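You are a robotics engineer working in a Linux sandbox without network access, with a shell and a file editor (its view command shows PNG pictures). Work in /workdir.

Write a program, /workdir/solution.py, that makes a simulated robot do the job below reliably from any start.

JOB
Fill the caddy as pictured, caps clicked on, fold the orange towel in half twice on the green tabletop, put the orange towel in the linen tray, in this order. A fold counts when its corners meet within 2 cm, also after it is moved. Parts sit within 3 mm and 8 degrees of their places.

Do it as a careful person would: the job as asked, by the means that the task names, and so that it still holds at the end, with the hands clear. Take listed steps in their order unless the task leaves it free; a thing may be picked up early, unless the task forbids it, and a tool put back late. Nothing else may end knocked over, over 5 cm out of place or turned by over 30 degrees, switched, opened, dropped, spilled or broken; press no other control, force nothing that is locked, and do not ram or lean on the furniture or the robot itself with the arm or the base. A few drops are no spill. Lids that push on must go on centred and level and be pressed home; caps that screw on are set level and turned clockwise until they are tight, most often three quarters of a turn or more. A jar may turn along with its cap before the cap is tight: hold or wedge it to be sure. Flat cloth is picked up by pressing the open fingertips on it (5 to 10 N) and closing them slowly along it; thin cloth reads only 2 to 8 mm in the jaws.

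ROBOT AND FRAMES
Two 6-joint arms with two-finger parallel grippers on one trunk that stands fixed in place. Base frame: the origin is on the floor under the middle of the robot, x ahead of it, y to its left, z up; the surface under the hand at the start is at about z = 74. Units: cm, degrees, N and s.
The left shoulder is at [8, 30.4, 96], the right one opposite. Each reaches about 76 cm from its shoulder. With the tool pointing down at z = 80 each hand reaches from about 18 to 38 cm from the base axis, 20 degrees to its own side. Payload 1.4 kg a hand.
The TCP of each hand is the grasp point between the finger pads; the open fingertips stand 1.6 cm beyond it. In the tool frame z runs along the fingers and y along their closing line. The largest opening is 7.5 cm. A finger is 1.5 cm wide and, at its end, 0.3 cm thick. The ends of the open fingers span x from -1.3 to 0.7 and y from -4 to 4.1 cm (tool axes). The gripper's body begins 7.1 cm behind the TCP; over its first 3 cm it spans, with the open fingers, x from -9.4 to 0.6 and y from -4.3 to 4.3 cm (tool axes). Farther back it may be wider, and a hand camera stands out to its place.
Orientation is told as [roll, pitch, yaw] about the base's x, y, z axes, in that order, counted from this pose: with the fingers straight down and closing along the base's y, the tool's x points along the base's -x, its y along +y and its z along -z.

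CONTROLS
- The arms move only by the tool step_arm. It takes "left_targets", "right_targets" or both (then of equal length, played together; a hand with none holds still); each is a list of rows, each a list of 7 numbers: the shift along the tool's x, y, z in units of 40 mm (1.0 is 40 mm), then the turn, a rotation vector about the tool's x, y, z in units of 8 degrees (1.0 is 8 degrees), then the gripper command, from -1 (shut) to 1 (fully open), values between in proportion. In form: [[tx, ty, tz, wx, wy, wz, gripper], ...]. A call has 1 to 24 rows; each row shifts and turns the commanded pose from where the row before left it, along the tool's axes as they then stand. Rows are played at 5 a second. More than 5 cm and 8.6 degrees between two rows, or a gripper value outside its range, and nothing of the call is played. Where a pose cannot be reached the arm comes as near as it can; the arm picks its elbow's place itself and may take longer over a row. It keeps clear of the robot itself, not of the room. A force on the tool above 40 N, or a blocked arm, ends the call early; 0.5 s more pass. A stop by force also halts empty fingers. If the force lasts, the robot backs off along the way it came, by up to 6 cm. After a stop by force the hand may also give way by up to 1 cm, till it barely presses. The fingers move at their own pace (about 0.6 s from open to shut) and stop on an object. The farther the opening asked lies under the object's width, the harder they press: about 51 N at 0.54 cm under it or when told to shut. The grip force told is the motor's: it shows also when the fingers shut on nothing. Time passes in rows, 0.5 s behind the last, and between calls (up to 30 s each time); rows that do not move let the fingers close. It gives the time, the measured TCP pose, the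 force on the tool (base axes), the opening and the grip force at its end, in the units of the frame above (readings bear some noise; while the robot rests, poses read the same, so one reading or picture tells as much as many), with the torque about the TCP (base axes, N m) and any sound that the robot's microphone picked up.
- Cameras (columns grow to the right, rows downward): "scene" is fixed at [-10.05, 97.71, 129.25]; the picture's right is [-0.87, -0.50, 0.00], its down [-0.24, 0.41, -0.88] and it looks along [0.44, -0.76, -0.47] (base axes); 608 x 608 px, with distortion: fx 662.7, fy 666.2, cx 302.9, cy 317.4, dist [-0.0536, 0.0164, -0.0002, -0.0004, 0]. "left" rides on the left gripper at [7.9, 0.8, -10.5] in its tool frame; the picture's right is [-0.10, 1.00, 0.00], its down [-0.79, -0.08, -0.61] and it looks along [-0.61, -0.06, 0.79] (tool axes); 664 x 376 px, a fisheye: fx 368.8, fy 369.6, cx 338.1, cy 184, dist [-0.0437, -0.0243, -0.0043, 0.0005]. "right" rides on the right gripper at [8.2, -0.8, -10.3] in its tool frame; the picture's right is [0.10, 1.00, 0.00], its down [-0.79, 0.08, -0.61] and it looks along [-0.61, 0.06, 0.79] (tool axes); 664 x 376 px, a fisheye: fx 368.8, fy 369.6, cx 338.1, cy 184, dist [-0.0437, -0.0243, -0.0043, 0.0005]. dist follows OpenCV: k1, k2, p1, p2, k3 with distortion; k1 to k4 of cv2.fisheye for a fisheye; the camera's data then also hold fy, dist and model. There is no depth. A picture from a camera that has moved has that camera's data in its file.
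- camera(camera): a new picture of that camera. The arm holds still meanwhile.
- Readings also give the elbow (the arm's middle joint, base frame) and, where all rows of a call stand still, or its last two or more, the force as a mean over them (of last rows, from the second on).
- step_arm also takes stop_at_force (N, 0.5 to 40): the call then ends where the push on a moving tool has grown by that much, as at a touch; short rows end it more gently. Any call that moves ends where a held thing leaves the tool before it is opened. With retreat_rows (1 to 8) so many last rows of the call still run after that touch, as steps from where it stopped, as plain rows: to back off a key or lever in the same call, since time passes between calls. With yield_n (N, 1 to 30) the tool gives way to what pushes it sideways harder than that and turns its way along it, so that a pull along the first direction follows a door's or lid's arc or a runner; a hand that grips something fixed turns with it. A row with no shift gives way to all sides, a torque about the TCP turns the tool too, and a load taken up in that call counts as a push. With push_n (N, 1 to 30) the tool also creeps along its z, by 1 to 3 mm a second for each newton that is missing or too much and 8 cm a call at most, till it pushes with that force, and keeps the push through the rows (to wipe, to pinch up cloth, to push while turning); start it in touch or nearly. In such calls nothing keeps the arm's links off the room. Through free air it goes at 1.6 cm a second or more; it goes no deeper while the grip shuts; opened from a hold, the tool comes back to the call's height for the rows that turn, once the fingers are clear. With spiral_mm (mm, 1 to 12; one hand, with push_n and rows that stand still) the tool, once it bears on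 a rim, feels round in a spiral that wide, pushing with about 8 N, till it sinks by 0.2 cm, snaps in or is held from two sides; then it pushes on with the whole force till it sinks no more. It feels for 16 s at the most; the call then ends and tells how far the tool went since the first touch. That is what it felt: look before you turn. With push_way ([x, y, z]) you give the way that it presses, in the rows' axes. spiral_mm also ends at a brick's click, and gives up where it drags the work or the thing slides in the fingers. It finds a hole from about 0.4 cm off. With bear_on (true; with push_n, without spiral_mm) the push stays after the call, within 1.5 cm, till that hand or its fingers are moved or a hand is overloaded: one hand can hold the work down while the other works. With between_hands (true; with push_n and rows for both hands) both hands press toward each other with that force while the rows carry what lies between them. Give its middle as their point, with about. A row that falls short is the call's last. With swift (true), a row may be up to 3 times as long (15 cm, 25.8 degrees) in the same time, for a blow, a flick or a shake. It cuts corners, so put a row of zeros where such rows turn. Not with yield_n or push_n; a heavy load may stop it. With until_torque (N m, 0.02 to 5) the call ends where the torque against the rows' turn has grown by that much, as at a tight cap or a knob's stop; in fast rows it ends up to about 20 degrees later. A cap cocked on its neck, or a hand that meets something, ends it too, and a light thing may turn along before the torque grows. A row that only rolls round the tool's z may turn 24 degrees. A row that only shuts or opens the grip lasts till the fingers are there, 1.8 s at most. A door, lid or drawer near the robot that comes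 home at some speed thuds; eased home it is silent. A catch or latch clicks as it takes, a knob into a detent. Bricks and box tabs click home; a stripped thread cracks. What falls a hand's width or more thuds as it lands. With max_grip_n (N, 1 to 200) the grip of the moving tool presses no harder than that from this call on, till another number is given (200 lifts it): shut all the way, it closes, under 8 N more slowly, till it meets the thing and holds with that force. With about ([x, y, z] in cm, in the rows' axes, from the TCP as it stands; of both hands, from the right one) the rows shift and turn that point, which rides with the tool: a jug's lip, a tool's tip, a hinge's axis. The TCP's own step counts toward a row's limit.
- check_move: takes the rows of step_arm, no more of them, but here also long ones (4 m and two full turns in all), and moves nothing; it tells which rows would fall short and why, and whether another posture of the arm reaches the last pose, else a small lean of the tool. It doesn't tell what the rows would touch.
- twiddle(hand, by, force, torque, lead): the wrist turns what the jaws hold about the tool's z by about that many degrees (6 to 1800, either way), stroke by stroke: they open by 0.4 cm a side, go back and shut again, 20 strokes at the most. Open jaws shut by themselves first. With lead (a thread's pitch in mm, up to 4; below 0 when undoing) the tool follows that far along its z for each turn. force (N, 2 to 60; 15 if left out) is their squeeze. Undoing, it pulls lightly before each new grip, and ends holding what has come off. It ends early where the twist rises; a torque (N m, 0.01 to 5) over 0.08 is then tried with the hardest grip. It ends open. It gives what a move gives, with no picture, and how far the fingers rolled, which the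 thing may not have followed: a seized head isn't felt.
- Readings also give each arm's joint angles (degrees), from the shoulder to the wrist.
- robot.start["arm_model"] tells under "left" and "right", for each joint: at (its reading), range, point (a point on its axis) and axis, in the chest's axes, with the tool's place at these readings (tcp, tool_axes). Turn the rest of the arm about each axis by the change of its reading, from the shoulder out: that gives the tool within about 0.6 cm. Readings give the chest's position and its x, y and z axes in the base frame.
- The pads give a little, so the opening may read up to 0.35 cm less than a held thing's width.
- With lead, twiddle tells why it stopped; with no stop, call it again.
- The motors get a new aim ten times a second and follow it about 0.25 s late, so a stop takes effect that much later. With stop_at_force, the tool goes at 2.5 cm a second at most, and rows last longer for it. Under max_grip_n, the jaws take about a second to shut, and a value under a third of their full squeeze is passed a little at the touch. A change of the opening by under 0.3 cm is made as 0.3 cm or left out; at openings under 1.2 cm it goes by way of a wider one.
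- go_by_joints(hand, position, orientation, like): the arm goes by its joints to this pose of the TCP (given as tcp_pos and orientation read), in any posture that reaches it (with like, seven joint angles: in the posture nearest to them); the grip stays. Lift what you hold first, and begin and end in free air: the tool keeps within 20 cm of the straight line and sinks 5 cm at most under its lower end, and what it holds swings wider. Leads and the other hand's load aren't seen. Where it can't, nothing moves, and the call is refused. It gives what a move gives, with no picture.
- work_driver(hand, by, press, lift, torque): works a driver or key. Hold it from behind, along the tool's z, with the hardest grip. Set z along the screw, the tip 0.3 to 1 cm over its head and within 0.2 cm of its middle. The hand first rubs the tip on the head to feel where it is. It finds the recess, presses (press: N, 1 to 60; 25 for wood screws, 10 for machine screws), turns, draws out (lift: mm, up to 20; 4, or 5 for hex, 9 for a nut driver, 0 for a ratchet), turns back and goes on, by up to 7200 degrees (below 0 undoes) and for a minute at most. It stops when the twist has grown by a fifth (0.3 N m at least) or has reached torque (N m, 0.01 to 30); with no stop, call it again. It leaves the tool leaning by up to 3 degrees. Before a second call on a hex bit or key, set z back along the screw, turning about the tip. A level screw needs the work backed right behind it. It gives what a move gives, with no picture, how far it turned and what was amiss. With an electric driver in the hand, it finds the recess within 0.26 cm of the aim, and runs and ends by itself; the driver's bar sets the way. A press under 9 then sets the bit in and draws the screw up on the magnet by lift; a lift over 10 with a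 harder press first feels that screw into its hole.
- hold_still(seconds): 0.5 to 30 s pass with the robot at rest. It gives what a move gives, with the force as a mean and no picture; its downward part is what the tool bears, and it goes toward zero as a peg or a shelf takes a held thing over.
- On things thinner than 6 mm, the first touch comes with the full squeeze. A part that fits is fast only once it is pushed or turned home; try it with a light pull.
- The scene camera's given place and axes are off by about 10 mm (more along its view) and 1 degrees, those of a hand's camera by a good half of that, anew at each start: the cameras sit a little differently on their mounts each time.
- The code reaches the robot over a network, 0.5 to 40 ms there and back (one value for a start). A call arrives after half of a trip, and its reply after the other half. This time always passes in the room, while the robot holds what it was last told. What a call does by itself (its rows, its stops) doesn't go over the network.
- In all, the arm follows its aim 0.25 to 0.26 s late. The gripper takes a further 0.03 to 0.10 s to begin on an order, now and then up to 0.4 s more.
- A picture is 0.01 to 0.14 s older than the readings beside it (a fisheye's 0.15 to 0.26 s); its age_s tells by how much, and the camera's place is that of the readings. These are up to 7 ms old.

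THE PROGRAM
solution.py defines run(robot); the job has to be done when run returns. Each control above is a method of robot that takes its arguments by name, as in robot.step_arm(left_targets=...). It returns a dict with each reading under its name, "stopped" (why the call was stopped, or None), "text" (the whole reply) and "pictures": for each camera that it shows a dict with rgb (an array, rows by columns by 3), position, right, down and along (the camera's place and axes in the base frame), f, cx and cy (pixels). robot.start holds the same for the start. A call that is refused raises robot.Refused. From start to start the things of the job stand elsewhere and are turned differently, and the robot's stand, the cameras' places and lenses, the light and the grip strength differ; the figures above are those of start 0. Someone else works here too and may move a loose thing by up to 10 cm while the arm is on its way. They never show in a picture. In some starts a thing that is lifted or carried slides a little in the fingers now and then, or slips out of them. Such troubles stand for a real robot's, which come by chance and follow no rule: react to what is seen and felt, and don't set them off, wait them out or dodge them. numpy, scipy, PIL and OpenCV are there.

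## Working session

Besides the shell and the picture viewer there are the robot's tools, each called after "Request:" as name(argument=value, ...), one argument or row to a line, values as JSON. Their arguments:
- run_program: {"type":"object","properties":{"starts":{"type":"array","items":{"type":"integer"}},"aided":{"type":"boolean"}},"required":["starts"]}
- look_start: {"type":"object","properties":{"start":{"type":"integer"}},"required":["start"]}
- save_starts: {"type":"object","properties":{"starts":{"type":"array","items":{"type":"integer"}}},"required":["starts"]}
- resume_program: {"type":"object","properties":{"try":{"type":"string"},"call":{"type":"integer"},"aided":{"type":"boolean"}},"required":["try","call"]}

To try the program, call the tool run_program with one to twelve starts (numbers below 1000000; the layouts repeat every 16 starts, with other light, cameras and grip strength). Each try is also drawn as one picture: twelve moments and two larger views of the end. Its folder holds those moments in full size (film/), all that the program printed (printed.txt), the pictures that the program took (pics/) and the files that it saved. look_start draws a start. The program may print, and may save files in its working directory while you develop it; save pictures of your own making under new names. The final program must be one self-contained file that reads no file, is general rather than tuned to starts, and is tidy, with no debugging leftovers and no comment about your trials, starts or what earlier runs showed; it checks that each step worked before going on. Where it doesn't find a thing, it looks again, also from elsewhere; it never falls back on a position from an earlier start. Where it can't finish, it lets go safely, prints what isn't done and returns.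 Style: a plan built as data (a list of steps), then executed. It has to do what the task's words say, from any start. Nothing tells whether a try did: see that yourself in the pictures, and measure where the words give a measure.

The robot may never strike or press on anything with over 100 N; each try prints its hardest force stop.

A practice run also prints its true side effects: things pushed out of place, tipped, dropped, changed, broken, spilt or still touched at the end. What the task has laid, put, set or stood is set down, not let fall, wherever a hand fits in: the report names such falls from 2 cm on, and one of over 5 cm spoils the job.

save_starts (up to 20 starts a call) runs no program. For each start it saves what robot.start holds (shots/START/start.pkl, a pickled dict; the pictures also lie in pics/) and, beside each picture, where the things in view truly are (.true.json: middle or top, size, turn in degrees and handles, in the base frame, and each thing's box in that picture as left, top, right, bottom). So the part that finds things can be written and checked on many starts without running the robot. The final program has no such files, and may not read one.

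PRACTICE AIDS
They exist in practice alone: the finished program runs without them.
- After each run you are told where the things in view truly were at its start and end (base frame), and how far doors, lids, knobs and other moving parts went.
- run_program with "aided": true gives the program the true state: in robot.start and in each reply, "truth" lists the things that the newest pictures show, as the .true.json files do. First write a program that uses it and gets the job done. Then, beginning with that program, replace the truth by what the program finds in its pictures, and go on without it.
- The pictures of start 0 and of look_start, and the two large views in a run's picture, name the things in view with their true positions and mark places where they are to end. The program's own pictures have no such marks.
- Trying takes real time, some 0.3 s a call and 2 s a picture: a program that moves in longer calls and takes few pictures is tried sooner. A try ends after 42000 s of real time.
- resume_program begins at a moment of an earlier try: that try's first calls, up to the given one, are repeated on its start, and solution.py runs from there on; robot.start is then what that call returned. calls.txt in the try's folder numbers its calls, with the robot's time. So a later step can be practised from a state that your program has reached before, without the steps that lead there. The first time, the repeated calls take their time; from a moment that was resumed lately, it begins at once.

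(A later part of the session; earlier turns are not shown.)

```bash
cd /workdir && cat src/10_geometry.py src/20_arm.py src/50_reach.py src/90_plan.py
```

```text
import copy
import functools
import itertools
import math
from collections import namedtuple

import cv2
import numpy as np
from scipy import ndimage
from scipy.optimize import lsq_linear
from scipy.spatial import ConvexHull
from scipy.spatial.distance import cdist
from scipy.spatial.transform import Rotation

TABLE_Z = 74.0
UP = np.array([0.0, 0.0, 1.0])
HANDS = ("left", "right")
TOOL_DOWN = np.diag([-1.0, 1.0, -1.0])


class Trouble(Exception):
    """A step did not work out."""


class Stopped(Trouble):
    """The robot ended a move early."""


class Undone(Trouble):
    """The work that a step builds on has to be done again."""


# ---------------------------------------------------------------- geometry

def vec(*values):
    return np.array(values, float)


def unit(v):
    return v / np.maximum(np.linalg.norm(v, axis=-1, keepdims=True), 1e-9)


def norm(v):
    return float(np.linalg.norm(v))


def cross(a, b):
    return a[..., [1, 2, 0]] * b[..., [2, 0, 1]] - a[..., [2, 0, 1]] * b[..., [1, 2, 0]]


def squared(R):
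    return Rotation.from_matrix(R).as_matrix()


def rot(rotvec):
    return cv2.Rodrigues(np.asarray(rotvec, float))[0]


def rotvec(R):
    return Rotation.from_matrix(R).as_rotvec()


def wrap(angle, period=360.0):
    return (angle + period / 2) % period - period / 2


def bearing(v):
    return math.degrees(math.atan2(v[1], v[0]))


def heading(degrees):
    return vec(math.cos(math.radians(degrees)), math.sin(math.radians(degrees)), 0.0)


def turn_z(degrees):
    return rot(UP * math.radians(degrees))


def tool_axes(roll=0.0, pitch=0.0, yaw=0.0):
    return Rotation.from_euler("xyz", [roll, pitch, yaw], degrees=True).as_matrix() @ TOOL_DOWN


def tool_angles(R):
    return Rotation.from_matrix(R @ TOOL_DOWN.T).as_euler("xyz", degrees=True)


def pose(position=(0, 0, 0), R=None):
    T = np.eye(4)
    T[:3, 3] = position
    if R is not None:
        T[:3, :3] = R
    return T


def inverse(T):
    return pose(-T[:3, :3].T @ T[:3, 3], T[:3, :3].T)


def apply(T, points):
    return np.asarray(points, float) @ T[:3, :3].T + T[:3, 3]


def shifted(T, shift):
    return pose(T[:3, 3] + shift, T[:3, :3])


def nudged(T, step):
    """T after a shift and a turn about its origin, both in the outer frame."""
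    return pose(T[:3, 3] + step[:3], rot(step[3:]) @ T[:3, :3])


def difference(A, B):
    """The step that takes pose B to pose A."""
    return np.r_[A[:3, 3] - B[:3, 3], rotvec(A[:3, :3] @ B[:3, :3].T)]


def blend(A, B, share):
    return nudged(A, share * difference(B, A))


def steps_between(A, B, step):
    gap = difference(B, A)
    return max(1, math.ceil(norm(gap[:3]) / step), math.ceil(math.degrees(norm(gap[3:])) / min(6.5, 3 * step)))


def lattice(x, y, z, spacing=1.2):
    axes = [np.linspace(low, high, 1 + math.ceil((high - low) / spacing)) for low, high in (x, y, z)]
    return np.stack(np.meshgrid(*axes), axis=-1).reshape(-1, 3)


def camera_pose(picture):
    return pose(picture["position"], squared(np.array([picture["right"], picture["down"], picture["along"]]).T))


def tilt_of(T):
    return math.degrees(math.acos(np.clip(T[2, 2], -1, 1)))



# ---------------------------------------------------------------- arms

WIDEST = 7.5
PAD = vec(-0.12, 0.0, 0.9)
HAND_BODY = np.vstack([lattice((-10, 1), (-4.3, 4.3), (-6.8, -6.8)), lattice((-10, 1), (-4.3, 4.3), (-9, -9), 2.2),
                       lattice((-7, -1), (-2.9, 2.9), (-20, -11), 3), lattice((7.8, 10.6), (-2, 2), (-13, -10.2), 1.5),
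                       lattice((0, 8), (-1, 1), (-12.5, -12.5), 2), lattice((-8, 1), (-6.2, 6.2), (-7.1, -7.1), 3.1)])


def from_trunk(points):
    """How far points keep from the platform and the columns that the arms stand on."""
    x, y, z = points[:, 0], np.abs(points[:, 1]), points[:, 2]
    platform = np.linalg.norm(np.maximum([x - 15.5, y - 45, z - 85], 0), axis=0)
    column = np.maximum(np.hypot(x - 7, y - 30.4) - 5.2, z - 104)
    return min(platform.min(), column.min())


class Kinematics:
    """One arm's joints as the robot describes them."""

    JOINTS = [0, 1, 3, 4, 5, 6]
    STRAIGHTEST = 19.0

    def __init__(self, model, chest):
        self.zero = np.array(model["at"])[self.JOINTS]
        self.limits = np.array(model["range"], float)[self.JOINTS]
        self.limits[2, 0] = self.STRAIGHTEST
        self.points = np.array(model["point"])[self.JOINTS] + chest
        self.axes = unit(np.array(model["axis"])[self.JOINTS])
        self.tool = pose(np.array(model["tcp"]) + chest, squared(np.array(model["tool_axes"]).T))

    def chain(self, q):
        """The tool's pose, and each joint's point and axis."""
        R, t = np.eye(3), np.zeros(3)
        points, axes = np.empty((6, 3)), np.empty((6, 3))
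        for i in range(6):
            points[i], axes[i] = R @ self.points[i] + t, R @ self.axes[i]
            R = R @ rot(self.axes[i] * math.radians(q[i] - self.zero[i]))
            t = points[i] - R @ self.points[i]
        return pose(t, R) @ self.tool, points, axes

    def forward(self, q):
        return self.chain(q)[0]

    def levers(self, q, point):
        """How a point riding with the tool moves, in cm for each radian of each joint."""
        T, points, axes = self.chain(q)
        return cross(axes, apply(T, point) - points).T

    def weight_torques(self, q):
        """Roughly what the arm's own weight puts on each joint, in N m."""
        T, points, axes = self.chain(q)
        middles = np.array([points[0], (points[1] + points[2]) / 2, (points[2] + points[3]) / 2,
                            (points[3] + points[4]) / 2, points[5], apply(T, (-4, 0, -9))])
        weights = np.triu(np.tile(vec(0, 12, 10, 4.5, 4, 7), (6, 1)))
        arms = weights @ middles - weights.sum(axis=1, keepdims=True) * points
        return np.einsum("ij,ij->i", cross(arms, -UP), axes) / 100

    def solve(self, T, near, margin=0.0):
        """Joint angles for a tool pose, or None where it is out of reach."""
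        low, high = self.limits[:, 0] + margin, self.limits[:, 1] - margin
        low[2] += 2 * margin
        q = np.clip(np.array(near, float), low, high)
        for _ in range(30):
            now, points, axes = self.chain(q)
            miss = np.r_[T[:3, 3] - now[:3, 3], 20 * cv2.Rodrigues(T[:3, :3] @ now[:3, :3].T)[0].ravel()]
            if norm(miss) < 0.004:
                return q
            J = np.vstack([cross(axes, now[:3, 3] - points).T, 20 * axes.T])
            step = np.degrees(np.linalg.solve(J.T @ J + 0.3 * np.eye(6), J.T @ miss))
            moved = np.clip(q + step * min(1.0, 30 / np.abs(step).max()), low, high)
            if np.abs(moved - q).max() < 1e-3 + 0.05 * min(np.abs(step).max(), 30):
                break
            q = moved
        return None


class Arm:
    """An arm's readings and commands, and how its true pose differs from them.

    errors holds the camera's slip on its mount (6), the joints' offsets (6), their flex under
    weight (3) and further offsets that hold only near the present posture (6).
    """

    ERRORS = np.r_[np.zeros(12), 0.04, 0.06, 0.45, np.zeros(6)]
    SPREADS = vec(0.6, 0.5, 0.6, 0.6, 0.6, 0.6, 0.7, 1.2, 1.2, 2.2, 2.2, 2.2, 0.06, 0.1, 0.25,
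                  0.15, 0.15, 0.2, 0.4, 0.4, 0.4)
    SLACK = vec(0.14, 0.08, 0.05, 0, 0.03, 0)
    STIFFNESS = vec(80, 80, 80, 10.5, 10.5, 10.5)
    WORTH_TURNING = vec(0.5, 1.3, 0.9, 0.5, 0.12, 1.5)

    def __init__(self, name, start):
        self.name, self.side = name, 1 if name == "left" else -1
        self.kin = Kinematics(start["arm_model"][name], vec(*start["chest position"]))
        self.errors = self.ERRORS.copy()
        self.lag = np.outer([-1, 0, 1], [0.2, 0.8, 0.55, 0.45, 0.3, 0.35])
        self.read(start)
        self.mount = inverse(self.kin.forward(self.q)) @ camera_pose(start["pictures"][name])
        self.opening, self.travelled, self.adrift = WIDEST, 0.0, True
        self.restart(self.q)

    def restart(self, aim):
        self.aim, self.goal = aim.copy(), aim.copy()
        self.way, self.lead, self.push = np.zeros(6, int), np.zeros(6), np.zeros(3)

    def read(self, reply):
        coarse = np.array(reply[f"{self.name}_joint angles"])[Kinematics.JOINTS]
        told = pose(reply[f"{self.name}_tcp_pos"], tool_axes(*reply[f"{self.name}_orientation"]))
        fine = self.kin.solve(told, coarse, -5)
        self.q = coarse if fine is None else fine
        self.width, self.force = reply[f"{self.name}_width"], vec(*reply[f"{self.name}_force"])

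    def bend(self, q, errors):
        return errors[6:12] + errors[15:] + np.r_[0, errors[12:15], errors[14], 0] * self.kin.weight_torques(q)

    def pose_at(self, q, errors=None):
        return self.kin.forward(q + self.bend(q, self.errors if errors is None else errors))

    def pose(self, errors=None):
        """Where the tool truly is."""
        return self.pose_at(self.here, errors)

    @property
    def here(self):
        return self.q - self.SLACK * self.way

    def camera(self, errors=None):
        errors = self.errors if errors is None else errors
        return self.pose(errors) @ nudged(np.eye(4), np.r_[errors[:3], np.radians(errors[3:6])]) @ self.mount

    def joints_for(self, T, near=None, margin=0.0):
        """The readings at which the tool is truly at T, or None."""
        if near is None:
            turn = bearing(T[:3, 3] - self.kin.points[0])
            lean = math.atan2(T[:3, 2] @ heading(turn), -T[2, 2])
            yaw = bearing(-rot(lean * cross(UP, heading(turn))) @ T[:3, 0])
            near = vec(-self.side * turn, 20, 85, 70 - math.degrees(lean), 90, self.side * wrap(yaw - turn))
        true = self.kin.solve(T, near, -5)
        if true is None:
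            return None
        q = true - self.bend(true - self.bend(true, self.errors), self.errors)
        inside = (q >= self.kin.limits[:, 0] + margin).all() and (q <= self.kin.limits[:, 1] - margin).all()
        return q if inside and q[2] >= Kinematics.STRAIGHTEST + 4 * margin else None

    def reaches(self, *poses, margin=2.5):
        for T in poses:
            q = self.joints_for(T, margin=margin)
            if q is None or from_trunk(apply(self.kin.forward(q), HAND_BODY)) < 0.5:
                return False
        return True

    def along(self, poses, start=None):
        """Joint angles for a run of poses."""
        path = [self.here if start is None else start]
        for T in poses:
            path.append(self.joints_for(T, path[-1], -1.0))
            if path[-1] is None:
                raise Trouble(f"the {self.name} hand cannot reach {T[:3, 3].round(1)}")
        return path[1:]

    def line(self, T, step=3.0, start=None):
        """A straight path to T, from here or from the end of another path."""
        first = self.pose() if start is None else self.pose_at(start)
        count = steps_between(first, T, step)
        return self.along([blend(first, T, (i + 1) / count) for i in range(count)], start)

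    def swing(self, T, start=None):
        """A path to T on which all joints turn evenly."""
        start = self.here if start is None else start
        end = self.joints_for(T)
        if end is None:
            raise Trouble(f"the {self.name} hand cannot reach {T[:3, 3].round(1)}")
        count = max(steps_between(self.pose_at(start), T, 3.6), math.ceil(np.abs(end - start).max() / 9))
        return [start + (end - start) * (i + 1) / count for i in range(count)]

    def creep(self, T, point, step):
        """A short path that brings a point of the tool to its place at T.

        A joint that turns back jumps, so none does for a small gain: the tool leans a little instead.
        """
        start, goal = self.here, self.along([T])[0]
        need = goal - start
        held = (need * self.way < 0) & (np.abs(need) < self.WORTH_TURNING)
        low, high = np.where(held & (self.way > 0), -1e-4, -60.0), np.where(held & (self.way < 0), 1e-4, 60.0)
        _, _, axes = self.kin.chain(goal)
        J = np.vstack([self.kin.levers(goal, point) * [[1], [1], [0.6]], 3.0 * axes.T])
        change = lsq_linear(J, J @ need, (low, high)).x
        change[(change * self.way < 0) & (np.abs(change) < 0.12)] = 0
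        count = steps_between(self.pose(), T, step)
        return [start + change * (i + 1) / count for i in range(count)]

    def aims(self, path, push):
        """Where to aim the joints along a path: ahead by their friction, and by their spring for a push."""
        aims, before, aim = [], self.here, self.aim
        for q, pushing in zip(path, np.linspace(self.push, push, len(path) + 1)[1:]):
            moving = np.abs(q - before) > 0.025
            way = np.where(moving, np.sign(q - before), self.way).astype(int)
            self.lead = np.where(way == self.way, self.lead, self.lag[way + 1, range(6)])
            spring = np.degrees(pushing @ self.kin.levers(q, PAD) / 100 / self.STIFFNESS)
            wanted = q + self.SLACK * way + self.lead + spring
            aim = wanted if pushing.any() or self.push.any() else np.where(moving, wanted, aim)
            aims.append(np.clip(aim, self.kin.limits[:, 0] + 0.3, self.kin.limits[:, 1] - 0.3))
            self.way, self.push, self.goal, before = way, pushing, q, np.where(moving, q, before)
        return aims

    def astray(self):
        """Whether the tool stands far from where it was sent."""
        gap = difference(self.kin.forward(self.goal), self.kin.forward(self.q))
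        return norm(gap[:3]) > 4.0 or math.degrees(norm(gap[3:])) > 14

    def rows_needed(self, old, new):
        for parts in itertools.count(1):
            poses = [self.kin.forward(q) for q in np.linspace(old, new, parts + 1)]
            gaps = [difference(b, a) for a, b in zip(poses, poses[1:])]
            if all(norm(gap[:3]) < 4.6 and math.degrees(norm(gap[3:])) < 8.0 for gap in gaps):
                return parts

    def row(self, aim, opening):
        step = difference(inverse(self.kin.forward(self.aim)) @ self.kin.forward(aim), np.eye(4))
        self.aim, self.opening = aim, opening
        return np.r_[step[:3] / 4, np.degrees(step[3:]) / 8, np.clip(2 * opening / WIDEST - 1, -1, 1)].tolist()

    def learn_lag(self, moved):
        """Note how far each joint has stayed behind its aim."""
        seen, usual = self.aim - self.q, self.lag[self.way + 1, range(6)]
        self.lead = np.clip(seen, usual - 0.9, usual + 0.9)
        for joint in np.flatnonzero((np.abs(moved) > 1.5) & (self.way != 0)):
            self.lag[self.way[joint] + 1, joint] += 0.12 * (self.lead[joint] - usual[joint])


class Rig:
    """Moves the robot."""

    def __init__(self, robot):
        self.robot, self.heard = robot, ""
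        self.arms = self.left, self.right = [Arm(name, robot.start) for name in HANDS]

    def take(self, reply):
        self.heard += str(reply.get("heard") or "")
        for arm in self.arms:
            before = arm.q
            arm.read(reply)
            arm.travelled += norm(arm.q - before)

    def settle(self, arm):
        """In free air, give an arm whose aim is unknown a known one again, about where it stands."""
< truncated lines 386-418 >
... the jaws go to an opening and the push grows to a force."""
        count = max(len(path) for path in paths.values())
        began = {arm: arm.q for arm in paths}
        plans = {}
        for arm, path in paths.items():
            aims = arm.aims(list(path) + [path[-1]] * (count - len(path)), vec(*push))
            openings = np.linspace(arm.opening, arm.opening if opening is None else opening, count + 1)[1:]
            plans[arm] = list(zip(aims, openings))
        rows = {arm: [] for arm in paths}
        for i in range(count + rest):
            steps = {arm: (arm.aim, *plan[min(i, count - 1)]) for arm, plan in plans.items()}
            parts = max(arm.rows_needed(old, aim) for arm, (old, aim, _) in steps.items())
            for arm, (old, aim, width) in steps.items():
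                rows[arm] += [arm.row(old + (aim - old) * (k + 1) / parts, width) for k in range(parts)]
        self.send(rows, **options)
        for arm in paths:
            if not arm.push.any():
                arm.learn_lag(arm.q - began[arm])

    def move(self, arm, T, step=3.0, **options):
        self.play({arm: arm.line(T, step)}, **options)

    def set_jaws(self, arms, opening, rows=1, rest=1, **options):
        """Open or shut the jaws with the aims left as they are."""
        widths = {arm: [*np.linspace(arm.opening, opening, rows + 1)[1:], *[opening] * rest] for arm in arms}
        try:
            self.send({arm: [arm.row(arm.aim, width) for width in widths[arm]] for arm in arms}, **options)
        except Stopped:
            if opening == 0 or any(abs(arm.width - opening) > 0.6 for arm in arms):
                raise

    def creep(self, arm, T, point=PAD, step=0.4, **options):
        self.play({arm: arm.creep(T, point, step)}, **options)

    def trim(self, arm, T, point=PAD, within=0.1, tries=2):
        """Work off what friction has left of the way to T."""
        for _ in range(tries):
            if norm((apply(T, point) - apply(arm.pose(), point)) * (1, 1, 0.4)) > within:
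                self.creep(arm, T, point)

    def rise(self, arm, level):
        """Lift the hand to a level, straight up at first."""
        now = arm.pose()
        if now[2, 3] < level - 0.5:
            path = arm.line(self.raised(arm, now, min(level, now[2, 3] + 5)), 2.0)
            self.play({arm: path + arm.line(self.raised(arm, now, level), 3.0, path[-1])})
        self.settle(arm)

    def travel(self, arm, T, level=90.0, opening=None, rest=2):
        """Go to T with the TCP no lower than the level on the way across."""
        if arm.adrift:
            self.rise(arm, level)
        now, path = arm.pose(), []
        if now[2, 3] < level - 0.5:
            path = arm.line(self.raised(arm, now, level))
        over = self.raised(arm, T, level)
        path += arm.swing(over, path[-1] if path else None)
        if over[2, 3] > T[2, 3]:
            path += arm.line(T, 2.5, path[-1])
        self.play({arm: path}, opening, rest=rest)

    @staticmethod
    def raised(arm, T, level):
        """A pose that the arm reaches straight above T, drawn in and leant if need be."""
        high = shifted(T, max(0.0, level - T[2, 3]) * UP)
        outward = unit((T[:3, 3] - arm.kin.points[0]) * (1, 1, 0))
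        for lean in range(0, 40, 4):
            leant = nudged(high, np.r_[0, 0, 0, math.radians(lean) * cross(outward, UP)])
            if arm.reaches(leant, margin=2.0):
                return leant
        return high
# ---------------------------------------------------------------- room for the hand

CRUISE = 90.0


@functools.lru_cache(maxsize=32)
def finger_points(opening):
    points = []
    for z in np.arange(1.65, -6.5, -0.8):
        back = np.interp(-z, (-1.65, 0.62, 2.9, 4.9, 5.6), (-0.75, -2.55, -4.7, -7.7, -9.6))
        thickness = np.interp(-z, (-1.65, 0.62, 3.0, 6.0), (0.3, 0.7, 1.6, 2.4))
        for x in np.linspace(back, 0.55, 2 + int(0.55 - back)):
            outer = opening / 2 + np.interp(x, (back, 0.55), (0.3 + 0.25 * thickness, thickness))
            points += [(x, side * y, z) for side in (1, -1) for y in (opening / 2, outer)]
    return np.array(points)


def clearance(scene, T, opening, between=()):
    """How near the hand at T comes to anything but the table. The fingers may touch what is between them."""
    body = apply(T, HAND_BODY)
    points = np.vstack([body, apply(T, finger_points(round(opening, 1)))])
    gaps = [from_trunk(points) - 0.5, body[:, 2].min() - TABLE_Z - 0.8]
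    if scene.caddy.found:
        local = apply(inverse(scene.caddy.pose()), points)
        gaps.append(np.maximum(0.8 * (7.5 + 0.73 * local[:, 2] - local[:, 0]), -34 - local[:, 1]).min())
    for thing in scene.things.values():
        if thing.found and not isinstance(thing.holder, Arm):
            local = apply(inverse(thing.pose()), body if thing in between else points)
            local = local[np.linalg.norm(local, axis=1) < 18]
            low = 2.1 if thing is scene.caddy else 0.0
            gaps += [piece.gap(local).min() for piece in thing.shape if len(local) and piece.high[2] > low]
    return min(gaps)


def bulk(arm, q):
    """Balls that make up an arm at these joint angles: their middles and radii."""
    T, joints, _ = arm.kin.chain(q)
    hand = apply(T, np.vstack([HAND_BODY, finger_points(5.0)[::4]]))
    links = np.vstack([np.linspace(joints[i], joints[i + 1], count) for i, count in ((2, 9), (3, 3), (4, 3))])
    return np.vstack([hand, links]), np.r_[np.zeros(len(hand)), np.full(len(links), 4.5)]


def apart(arm, T, other, q=None):
    """How far an arm with its hand at T keeps from the other arm."""
    joints = arm.joints_for(T)
    if joints is None:
        return -math.inf
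    (mine, sizes), (theirs, their_sizes) = bulk(arm, joints), bulk(other, other.here if q is None else q)
    return (cdist(mine, theirs) - sizes[:, None] - their_sizes).min()


def facing(arm, point):
    """The hand's most natural yaw at a point."""
    return float(np.clip(0.6 * bearing(point - arm.kin.points[0]), -45, 45))


def in_line_of_sight(scene, eye, point):
    """Whether neither the robot nor a tall thing stands between an eye and a point."""
    rays = unit(point + np.array([(0, 0, 0), (0, 0, TABLE_Z - point[2])]) - eye)
    solids = [(piece, np.eye(4)) for piece in FURNITURE]
    solids += [(piece, thing.pose()) for thing in scene.things.values() if thing.found and thing.height > 5
               and not isinstance(thing.holder, Arm) and norm((thing.pose()[:3, 3] - point)[:2]) > 2 for piece in thing.shape[:3]]
    return all(piece.entry(apply(inverse(T), eye), rays @ T[:3, :3]).min() > norm(point - eye) for piece, T in solids)


def vantage(scene, arm, point, height, pitch=-5.0, yaw=None):
    """A free pose, with the TCP at a height, from which the hand's camera has a point well in view."""
    yaw = facing(arm, point) if yaw is None else yaw
    choices = itertools.product((0, 15, -15, 30, -30, 50, -50, 75, -75, 100, -100), (0, 10, -10, -20, 20), (25, 18, 32), (0, 4))
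    hidden = []
    for turn, lean, angle, rise in sorted(choices, key=lambda c: abs(c[0]) + 1.5 * abs(c[1]) + 2 * abs(c[2] - 25) + 6 * c[3]):
        R = tool_axes(0, pitch + lean, yaw + turn)
        eye, ray = R @ arm.mount[:3, 3], R @ vec(-math.sin(math.radians(angle)), 0, math.cos(math.radians(angle)))
        if ray[2] < -0.3:
            T = pose(point - eye - ray * (point[2] - eye[2] - height - rise) / ray[2], R)
            clear = in_line_of_sight(scene, T[:3, 3] + eye, point)
            if (clear or not hidden) and clearance(scene, T, WIDEST) > 1.5 and arm.reaches(T):
                if clear:
                    return T
                hidden.append(T)
    if not hidden:
        raise Trouble(f"the {arm.name} hand finds no place to look at {point.round()} from")
    return hidden[0]


# A grip: the height of the point taken on the thing, that point in the tool's frame, the jaws' width for each
# turn of the hand against the thing (None: any turn), the squeeze, the room beside the fingers, the best pitch.
Grip = namedtuple("Grip", "height point widths force room pitch")

# A hold: the hand's poses in the frames of the thing and of its seat, and the jaws' width on it and before.
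Hold = namedtuple("Hold", "pick place width opening gaps cost")


def comfort(gap):
    return float(np.interp(gap, (-1, 0, 0.5, 1.5), (-6, -2, -0.4, 0)))


def choose_hold(scene, arm, thing, grip, base, seat, ways_in, shunned=()):
    """How to take a thing and seat it upright, with the most room for the hand at both ends.

    ways_in are the poses, in the seat's frame, that the thing passes on its way there.
    """
    thin, lying = thing.name == "coin", thing.pose()
    between = (thing, thing.holder, None if base is scene.caddy else base)

    def best(at, turn, roll, pitch, opening, tried=()):
        ranked, upright = [], bearing(at[:3, 0])
        for yaw in range(-120, 121, 10) if turn is None else [wrap(upright + turn)]:
            R = tool_axes(roll, pitch, yaw)
            T = pose(apply(at, (0, 0, grip.height)) - R @ grip.point, R)
            gap = clearance(scene, T, opening, between)
            repeats = sum(math.degrees(norm(rotvec(R @ other.T))) < 14 for other in tried)
            hidden = at is lying and not in_line_of_sight(scene, apply(T, arm.mount[:3, 3]) + 3 * UP, at[:3, 3] + UP)
            cost = abs(wrap(yaw - facing(arm, at[:3, 3]))) / 150 + 0.8 * repeats + 0.5 * hidden - comfort(gap)
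            ranked.append((cost, gap, T))
        for cost, gap, T in sorted(ranked, key=lambda entry: entry[0]):
            passed = [shifted(T, 5 * UP)] if at is lying else [at @ way @ inverse(at) @ T for way in ways_in]
            if gap > -0.6 and arm.reaches(T, *passed, margin=3.0):
                least = min(gap, clearance(scene, passed[-1], opening, between))
                return cost + comfort(gap) - comfort(least), least, inverse(at) @ T
        return math.inf, None, None

    def cheapest(entries):
        return min(entries, key=lambda entry: entry[0])

    def taken(turns, width, roll, pitches):
        entries = []
        for room, turn, pitch in itertools.product((grip.room, 0.55 * grip.room), turns, pitches):
            opening = min(WIDEST, width + 2 * room)
            cost, gap, T = best(lying, turn, roll, pitch, opening, shunned)
            entries.append((cost + 0.6 * (grip.room - room) + abs(pitch - grip.pitch) / 120, gap, T, opening))
        return cheapest(entries)

    options, pitches = [], range(30, -51, -5)
    any_way = taken((0, 180), grip.widths[0], 0, pitches) if thin else None
    for (turn, width), pitch in itertools.product(grip.widths.items(), pitches):
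        turns = [None] if turn is None else [turn, turn + 180]
        for roll in range(-12, 13, 3) if thin else (0, 8, -8) if turn else (0,):
            cost, gap, place = cheapest(best(seat, way, roll, pitch, width + 0.5) for way in turns)
            if place is not None:
                pick = any_way or taken(turns, width, roll, [pitch])
                cost += pick[0] + abs(pitch - grip.pitch) / 120 + abs(roll) / 30 + 0.3 * bool(turn)
                options.append((cost, Hold(pick[2], place, width, pick[3], (pick[1], gap), cost)))
    cost, hold = min(options, key=lambda entry: entry[0], default=(math.inf, None))
    return hold if cost < math.inf else None


def free_spots(scene, thing):
    """Places on the table that are easy to reach, the clearest first."""
    others = np.array([other.pose()[:3, 3] for other in scene.things.values() if other.found and other is not thing])
    others = np.vstack([others, apply(scene.caddy.pose(), lattice((-6, 6), (-11, 11), (0, 0), 4))])
    spots = lattice((30, 42), (10, 50), (TABLE_Z, TABLE_Z), 2.0)
    room = np.linalg.norm((spots[:, None] - others)[..., :2], axis=2).min(axis=1)
    worth = np.minimum(room, 11) - 0.1 * np.linalg.norm(spots - thing.pose()[:3, 3], axis=1)
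    return [spots[i] for i in np.argsort(-worth) if scene.may_lie_at(spots[i] + (-3, 3, 0))]
# ---------------------------------------------------------------- the plan

# A step: its name, how it is done, how the hands are made safe when it fails, how often it may fail,
# the step that it builds on, and the step to go back to when the earlier work has come undone.
Step = namedtuple("Step", "name action recover tries needs restart", defaults=(2, None, None))


def plan(rig):
    scene = Scene(rig)
    filler, folder = Filler(rig, scene), Folder(rig, scene)
    return [
        Step("look over the table", filler.begin, filler.recover),
        *(Step(f"seat the {seat.thing}", functools.partial(filler.fill, seat), filler.recover) for seat in SEATS),
        Step("find the towel", folder.survey, folder.recover),
        Step("slide the tray aside", folder.make_room, folder.recover, 2, "find the towel"),
        Step("stand the coin holder aside", lambda: filler.make_room(folder.needed()), filler.recover, 2, "find the towel"),
        Step("spread the towel", folder.spread, folder.recover, 5, "find the towel"),
        Step("fold the towel once", folder.fold_lengthwise, folder.recover, 5, "spread the towel", "spread the towel"),
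        Step("fold the towel again", folder.fold_across, folder.recover, 5, "fold the towel once", "spread the towel"),
        Step("put the towel in the tray", folder.put_in_tray, folder.recover, 5, "fold the towel again", "spread the towel"),
        Step("put the tray back", folder.put_back, folder.recover),
        Step("put the coin holder back", filler.put_back, filler.recover),
        Step("take the hands away", filler.finish, filler.recover),
    ]


def attempt(name, action):
    """Do something, and return what went wrong, if anything did."""
    try:
        action()
    except Exception as trouble:
        print(f"{name}: {trouble}")
        note(" < ".join(f"{f.name}:{f.lineno}" for f in __import__("traceback").extract_tb(trouble.__traceback__)[::-1]))
        return trouble
    return None


def execute(steps):
    """Work through the steps. Returns the names of those that are not done."""
    names = [step.name for step in steps]
    done, failures, index = {None}, dict.fromkeys(names, 0), 0
    while index < len(steps):
        step, index = steps[index], index + 1
        if step.needs not in done:
            continue
        note("STEP", step.name)
        trouble = attempt(step.name, step.action)
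        if trouble is None:
            done.add(step.name)
            continue
        attempt("let go", step.recover)
        failures[step.name] += 1
        if failures[step.name] < step.tries:
            index = names.index(step.restart if isinstance(trouble, Undone) else step.name)
            done -= set(names[index:])
    return [name for name in names if name not in done]


def run(robot):
    left_over = execute(plan(Rig(robot)))
    print("Not done: " + "; ".join(left_over) if left_over else "All done.")
```

```bash
cd /workdir && cat dev/lay5.py dev/fb.sh dev/b.sh dev/tl.sh dev/build.sh; ls dev; cat dev/full.py 2>/dev/null | head -150
```

```text
import sys;sys.argv=sys.argv[:1]
exec(open('/workdir/dev/lay4.py').read())
def note(*a): pass
def ready(k):
    rig,sc=synth(k);W=Folder(rig,sc);W.middle=level(lay2.LAY[k]['towel'] if 'towel' in lay2.LAY[k] else (45,-10));W.find_benches()
    if TRAY[0].gap(apply(inverse(sc.tray.pose()),W.needed())).min()<5: sc.tray.spot[1]-=9;W.find_benches();lay2.LAY[k]['tray']=tuple(sc.tray.spot)
    return rig,sc,W
if 'NODRAW' not in globals():
  best={}
  for k in range(16):
    t=time.time();rig,sc,W=ready(k);room=sc.room();h=sc.things['coin holder'];h.spot[:]=(35,20,0);best[k]=W,out_of_the_way(sc,h,W.needed())
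    print(k,*[(T[:2,3],round(bearing(T[:3,0])),round(float(room(apply(T,covered(p))).min()),1)) for T,p in zip((W.spreading,W.folding),(SPREADING,FOLDING))],[round(norm(l[1]-l[0])) for l in W.lanes.values()],len(best[k][1]),round(time.time()-t,1))
  def f(k,im):
    W,sp=best[k]
    for T,p,c in zip((W.spreading,W.folding),(SPREADING,FOLDING),((200,0,200),(0,120,255))): cv2.polylines(im,[lay2.px(apply(T,np.pad(p.corners,((0,0),(0,1))))[:,:2])],True,c,1)
    for l in W.lanes.values(): cv2.polylines(im,[lay2.px(l[:,:2])],False,(0,0,0),2)
    for T in sp[:1]: cv2.circle(im,tuple(map(int,lay2.px(T[None,:2,3])[0])),4,(0,0,255),-1)
  lay2.draw(f)
#!/bin/bash
# fb.sh "args of go_on" : the whole program with logging
cd /workdir; echo "def run(robot): go_on(robot,$1)" > dev/_run.py; dev/build.sh dev/dbg.py dev/res.py dev/tdbg.py dev/full.py dev/_run.py
#!/bin/bash
cd /workdir; dev/build.sh dev/dbg.py dev/res.py dev/tdbg.py dev/lab2.py dev/lab3.py dev/lab4.py dev/$1.py
#!/bin/bash
# tl.sh RUNNO [width] [from]: the towel part of the logs
for f in /workdir/runs/$1*/log.txt; do echo "== $f"; sed 's/array//g;s/np.float64//g;s/  */ /g' $f | awk "/${3:-STEP find the towel|resumed}/{p=1} p" | cut -c1-${2:-200}; done
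#!/bin/bash
# dev/build.sh [dev files...] : src + extras -> solution.py
cd /workdir
python3 - "$@" <<'P'
import sys,glob
fs=sorted(glob.glob('src/*.py'))+sys.argv[1:]
open('solution.py','w').write('\n\n\n'.join(open(f).read().strip('\n') for f in fs)+'\n')
compile(open('solution.py').read(),'solution.py','exec')
P
80_towel_v1.py
LAY.pkl
_run.py
a1.py
a10.py
a11.py
a12.py
a13.py
a14.py
a15.py
a16.py
a17.py
a18.py
a19.py
a2.py
a20.py
a21.py
a22.py
a23.py
a24.py
a3.py
a4.py
a5.py
a6.py
a7.py
a8.py
a9.py
b.sh
b1.py
b2.py
b3.py
b4.py
base0.py
build.sh
c1.py
c2.py
c3.py
c4.py
c5.py
c6.py
c7.py
callno.py
d1.py
d2.py
d3.py
dbg.py
e1.py
e10.py
e11.py
e12.py
e13.py
e14.py
e15.py
e16.py
e17.py
e18.py
e19.py
e2.py
e20.py
e21.py
e22.py
e23.py
e24.py
e25.py
e26.py
e27.py
e28.py
e29.py
e3.py
e30.py
e31.py
e32.py
e33.py
e34.py
e35.py
e36.py
e37.py
e38.py
e39.py
e4.py
e40.py
e41.py
e5.py
e6.py
e7.py
e8.py
e9.py
ed.py
f1.py
f2.py
f3.py
f4.py
f5.py
fb.sh
full.py
g1.py
g2.py
g3.py
h1.py
lab2.py
lab3.py
lab4.py
lay.py
lay2.py
lay3.py
lay4.py
lay5.py
lg.sh
mc.py
mm.py
mont.py
ms.py
old_80_towel_twopass.txt
reach.py
res.py
rig0.py
rp.py
sfm.py
side.py
sum.py
t1.py
tdbg.py
tl.sh
tw.py
vt.py
def gap():
    C=truec()[:,:2];return round(float(cdist(C,C).max()),1)
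_tell=tell
def tell(label=''): _tell(label+(' MAX %s'%gap() if 'orange towel' in TRUTH and gap()<12 else ''))
_finit=Folder.__init__
def _finit2(self,*a): _finit(self,*a);adopt(self,TDBG.get('snap'))
Folder.__init__=_finit2
def go_on(robot,runs=(),first=None,last=None,tries=None):
    global Scene
    rig,sc,snap=begin(robot,runs);TDBG['snap']=snap;S=Scene;Scene=lambda r:sc;steps=plan(rig);Scene=S;n=[s.name for s in steps]
    steps=steps[n.index(first) if first else 0:n.index(last)+1 if last else None];n=[s.name for s in steps]
    steps=[s._replace(needs=s.needs if s.needs in n else None,tries=tries or s.tries) for s in steps]
    try: print('left:',execute(steps))
    finally: dump()
```

```bash
cd /workdir && cat dev/lay4.py dev/res.py dev/tdbg.py dev/lab4.py dev/e41.py; cat dev/dbg.py | head -80
```

```text
__name__='x'
import sys;sys.path.insert(0,'/workdir/dev')
import lay2
exec(open('/workdir/dev/c3.py').read())
def synth(k):
    l=lay2.LAY[k];rb,rig,sc=fresh(k);cx,cy=l['caddy'];M=sc.MAP
    sc.bare=(M[...,0]>max(l['front'],16))&(M[...,0]<cx+36)&~((M[...,0]>cx+8)&(M[...,1]>cy-32))
    for n,s in(('caddy',(cx,cy,0)),('tray',l['tray'])): sc.things[n].spot[:]=s;sc.things[n].put_on(None,None)
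    for s in SEATS: sc.things[s.thing].put_on(sc.things[s.base],pose(s.at),True)
    return rig,sc
if len(sys.argv)>1:
  best={}
  for k in range(16):
    rig,sc=synth(k);room=sc.room();best[k]=[find_bench(rig,room,p) for p in(SPREADING,FOLDING)]
    print(k,*[(T[:2,3],round(bearing(T[:3,0])),round(float(room(apply(T,covered(p))).min()),1)) for T,p in zip(best[k],(SPREADING,FOLDING))])
  lay2.draw(lambda k,im:[cv2.polylines(im,[lay2.px(apply(T,np.pad(p.corners,((0,0),(0,1))))[:,:2])],True,c,2) for T,p,c in zip(best[k],(SPREADING,FOLDING),((200,0,200),(0,120,255)))])
def resumed(robot,runs):
    class F: start=pickle.load(open('/workdir/shots/0/start.pkl','rb'))
    rig=Rig(F);sc=Scene(rig);rig.robot=robot
    name,pic=next(iter((robot.start.get('pictures') or {0:{'position':0}}).items()))
    allsn=[(norm(vec(*s['pic']['position'])-pic['position']),run,i,s) for run,i in runs for s in [pickle.load(open('/workdir/runs/%s/snaps.pkl'%run,'rb'))[i]]]
    d,run,i,snap=min(allsn,key=lambda e:e[0]);note('resumed',run,i,d)
    n=len(snap['mean']);sc.mean[:n]=snap['mean'];sc.cov[:n,:n]=snap['cov']
    for a in rig.arms: vars(a).update(copy.deepcopy(snap['arms'][a.name]))
    for n,(h,o,pl,se) in snap['things'].items():
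        t=sc.things[n];t.holder=None if h is None else sc.things.get(h) or getattr(rig,h);t.offset=o;t.placed=pl;t.seated=se
    if 'bare' in snap: sc.bare=np.unpackbits(snap['bare'])[:sc.bare.size].reshape(sc.bare.shape)>0
    return rig,sc,snap
TDBG={'n':0,'k':0,'obj':None}
class Counted:
    def __init__(s,robot): s.r=robot
    def __getattr__(s,name):
        f=getattr(s.r,name)
        if name in('start','Refused'): return f
        def g(**k):
            TDBG['n']+=1;r=f(**k)
            for t in r.get('truth') or []: TRUTH[t['name']]=t
            return r
        return g
_snapshot=snapshot
def snapshot(sc):
    d=_snapshot(sc);d['call']=TDBG['n']+1;o=TDBG['obj']
    if o is not None:
        d['state']={k:copy.deepcopy({a.name:x and tuple(x) for a,x in v.items()} if k=='taken' else v) for k,v in vars(o).items() if k not in('rig','scene','hands','left','right','arms')}
    return d
def note(*a): _print('  [%d c%d]'%(len(SNAPS)-1,SNAPS[-1]['call'] if SNAPS else 0),*a,file=LOG,flush=True)
def truec(): return np.array(TRUTH['orange towel']['own_corners'])
def tell(label=''):
    t=TRUTH.get('orange towel');rig=TDBG['rig'];f=lambda v:' '.join('%.1f'%x for x in v)
    hands=['L',f(tip_of(rig.left)),rig.left.width,'R',f(tip_of(rig.right)),rig.right.width]
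    if t is None: return note(label,*hands)
    C=truec();note(label,' | '.join(map(f,C)),'sides',f(np.linalg.norm(C-np.roll(C,-1,0),axis=1)),'open',t['lies_open'],*hands)
def shot(label=''):
    r=TDBG['rig'].robot.camera(camera='scene');cv2.imwrite('s%03d.png'%TDBG['k'],np.asarray(r['pictures']['scene']['rgb'])[...,::-1]);tell('s%d %s'%(TDBG['k'],label));TDBG['k']+=1
def begin(robot,runs=()):
    """a fresh rig, or the state of the snapshot that the try is resumed from"""
    if len(robot.start.get('pictures') or ())>1:
        rig=Rig(Counted(robot));TDBG['rig']=rig;return rig,Scene(rig),None
    if not robot.start.get('pictures'):
        rig,sc,snap=resumed(robot,[RESUME[:2]]);rig.robot=Counted(robot);TDBG['rig']=rig;TDBG['n']=RESUME[2]
        for a in rig.arms: a.read(robot.start);a.restart(a.q);a.adrift=True;a.opening=a.width
        for a in rig.arms: rig.rise(a,a.pose()[2,3]+3)
        for t in snap['truth']: TRUTH[t['name']]=t
        return rig,sc,snap
    name,pic=next(iter(robot.start['pictures'].items()))
    def unlike(run,i): return np.abs(cv2.imread('/workdir/runs/%s/r%03d.png'%(run,i))[...,::-1].astype(float)-pic['rgb']).mean()
    close=[(run,i) for run in runs for i,s in enumerate(pickle.load(open('/workdir/runs/%s/snaps.pkl'%run,'rb'))) if norm(vec(*s['pic']['position'])-pic['position'])<0.3]
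    rig,sc,snap=resumed(robot,[min(close,key=lambda e:unlike(*e))]);rig.robot=Counted(robot);TDBG['rig']=rig;TDBG['n']=snap.get('call',0)
    for t in snap['truth']: TRUTH[t['name']]=t
    return rig,sc,snap
def adopt(obj,snap):
    TDBG['obj']=obj
    for k,v in (snap or {}).get('state',{}).items(): setattr(obj,k,{getattr(obj.rig,a):x and Corner(*x) for a,x in v.items()} if k=='taken' else v)
    return obj
def start(robot,runs=()):
    global F,W
    snap=setup(robot,runs);F=Filler(rig,sc);W=adopt(Folder(rig,sc),snap)
def strip():
    """middle of the near edge, along (to the right), into, width; by the right camera"""
    m=(W.tails[L]+W.tails[R])/2;u=unit(W.tails[R]-W.tails[L]);f=cross(UP,u)
    S=W.view(R,m+3*f,bearing(f),100,1.0);b=S.border();s,d=(b-m)@u,(b-m)@f
    ends=[np.median(s[(k*s>21)&(d>2)&(d<12)]) for k in(-1,1)];near,far=[np.median(d[(np.abs(s)<8)&(np.abs(d-k)<4)]) for k in(0,15)]
    note('strip',ends,near,far,'own tail',(W.tails[R]-m)@u);return m+np.mean(ends)*u+near*f,u,f,far-near
def run(robot):
    rig=Rig(robot);sc=Scene(rig);L,R=rig.arms;H=Hands(rig,sc)
    for a in rig.arms: rig.settle(a)
    rig.set_jaws(rig.arms,0.0,rest=3)
    def show(label,r): note(label,[l for l in r['text'].splitlines() if 'reach' in l or 'short' in l or 'row' in l])
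    for yl,yr,z in ((12,-32,84),(9.6,-30,78),(7.6,-28.4,78),(7.6,-40,78),(5,-40,78),(2,-40,80),(14,-28.4,78)):
        try:
            H.steer({L:[hand_at((50,yl,z),0)],R:[hand_at((50,yr,z+3*(yr<-35)),0)]},rest=1)
        except Trouble as t: note('steer',t)
        note(yl,yr,z,L.aim,L.aim-L.q,R.aim-R.q,apart(L,L.pose(),R))
        for g in (-1,1): show('check %d'%g,robot.check_move(left_targets=[[0]*6+[g]],right_targets=[[0]*6+[g]]))
        try: rig.set_jaws(rig.arms,WIDEST,rest=3);rig.set_jaws(rig.arms,0.0,rest=3)
        except Trouble as t: note('jaws',t)
        for a in rig.arms: rig.settle(a)
import time,pickle
np.set_printoptions(suppress=True,linewidth=250,precision=2)
NAMES={'caddy':'shower caddy','blue bottle':'shampoo bottle','green bottle':'shower gel bottle','pink bottle':'conditioner bottle','mug':'tooth mug','blue cap':'blue bottle cap','green cap':'green bottle cap','pink cap':'pink bottle cap','soap':'guest soap','brush':'small nail brush','coin holder':'token holder','coin':'shower coin'}
TRUTH={};SNAPS=[];KEYS=set()
_print=print;LOG=open('log.txt','w')
def note(*a): _print('  [%d]'%(len(SNAPS)-1),*a,file=LOG,flush=True)
def print(*a): note('##',*a);_print(' '.join(map(str,a))[:150])
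def snapshot(sc):
    return dict(bare=np.packbits(sc.bare),mean=sc.mean.copy(),cov=sc.cov.copy(),arms={a.name:{k:copy.deepcopy(v) for k,v in vars(a).items() if k not in('errors','index','kin')} for a in sc.rig.arms},
        things={n:(t.holder.name if t.holder else None,t.offset,t.placed,t.seated) for n,t in sc.things.items()})
_look=Scene.look
def _look2(self,arm):
    rb=self.rig.robot;snap=snapshot(self);snap['arm']=arm.name
    class P:
        def camera(s,camera):
            p=rb.camera(camera=camera);snap['truth']=p.get('truth',[]);snap['pic']={k:v for k,v in p['pictures'][camera].items() if k!='rgb'};return p
    self.rig.robot=P()
    try: v=_look(self,arm)
    finally: self.rig.robot=rb
    for t in snap['truth']: TRUTH[t['name']]=t
    v.number=len(SNAPS);SNAPS.append(snap);cv2.imwrite('r%03d.png'%v.number,v.rgb[...,::-1].astype(np.uint8));return v
Scene.look=_look2
_update=Scene.update
def _update2(self,view,wanted=None):
    seen=_update(self,view,wanted)
    im=np.ascontiguousarray(view.rgb[...,::-1].astype(np.uint8))
    for t in self.things.values():
        if t.found:
            for x in outline(view,t.shape,t.pose(),self.around(view,t))[1]: cv2.circle(im,tuple(np.rint(x*16).astype(int)),10,(0,0,255) if t in seen else (255,255,0),-1,cv2.LINE_AA,4)
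    cv2.imwrite('o%03d.jpg'%view.number,im[::-1,::-1])
    return seen
Scene.update=_update2
_take=Rig.take
def _take2(self,reply):
    new=[k for k in reply if not k.startswith(('left','right','chest')) and k not in('stopped','text','t','pictures','truth','stops so far')]
    if new: note('REPLY t',reply.get('t'),{k:reply[k] for k in new})
    _take(self,reply)
Rig.take=_take2
def tru(n): return np.array(TRUTH[NAMES[n]]['centre']) if NAMES[n] in TRUTH else np.zeros(3)
def dump(): pickle.dump(SNAPS,open('snaps.pkl','wb'))
```

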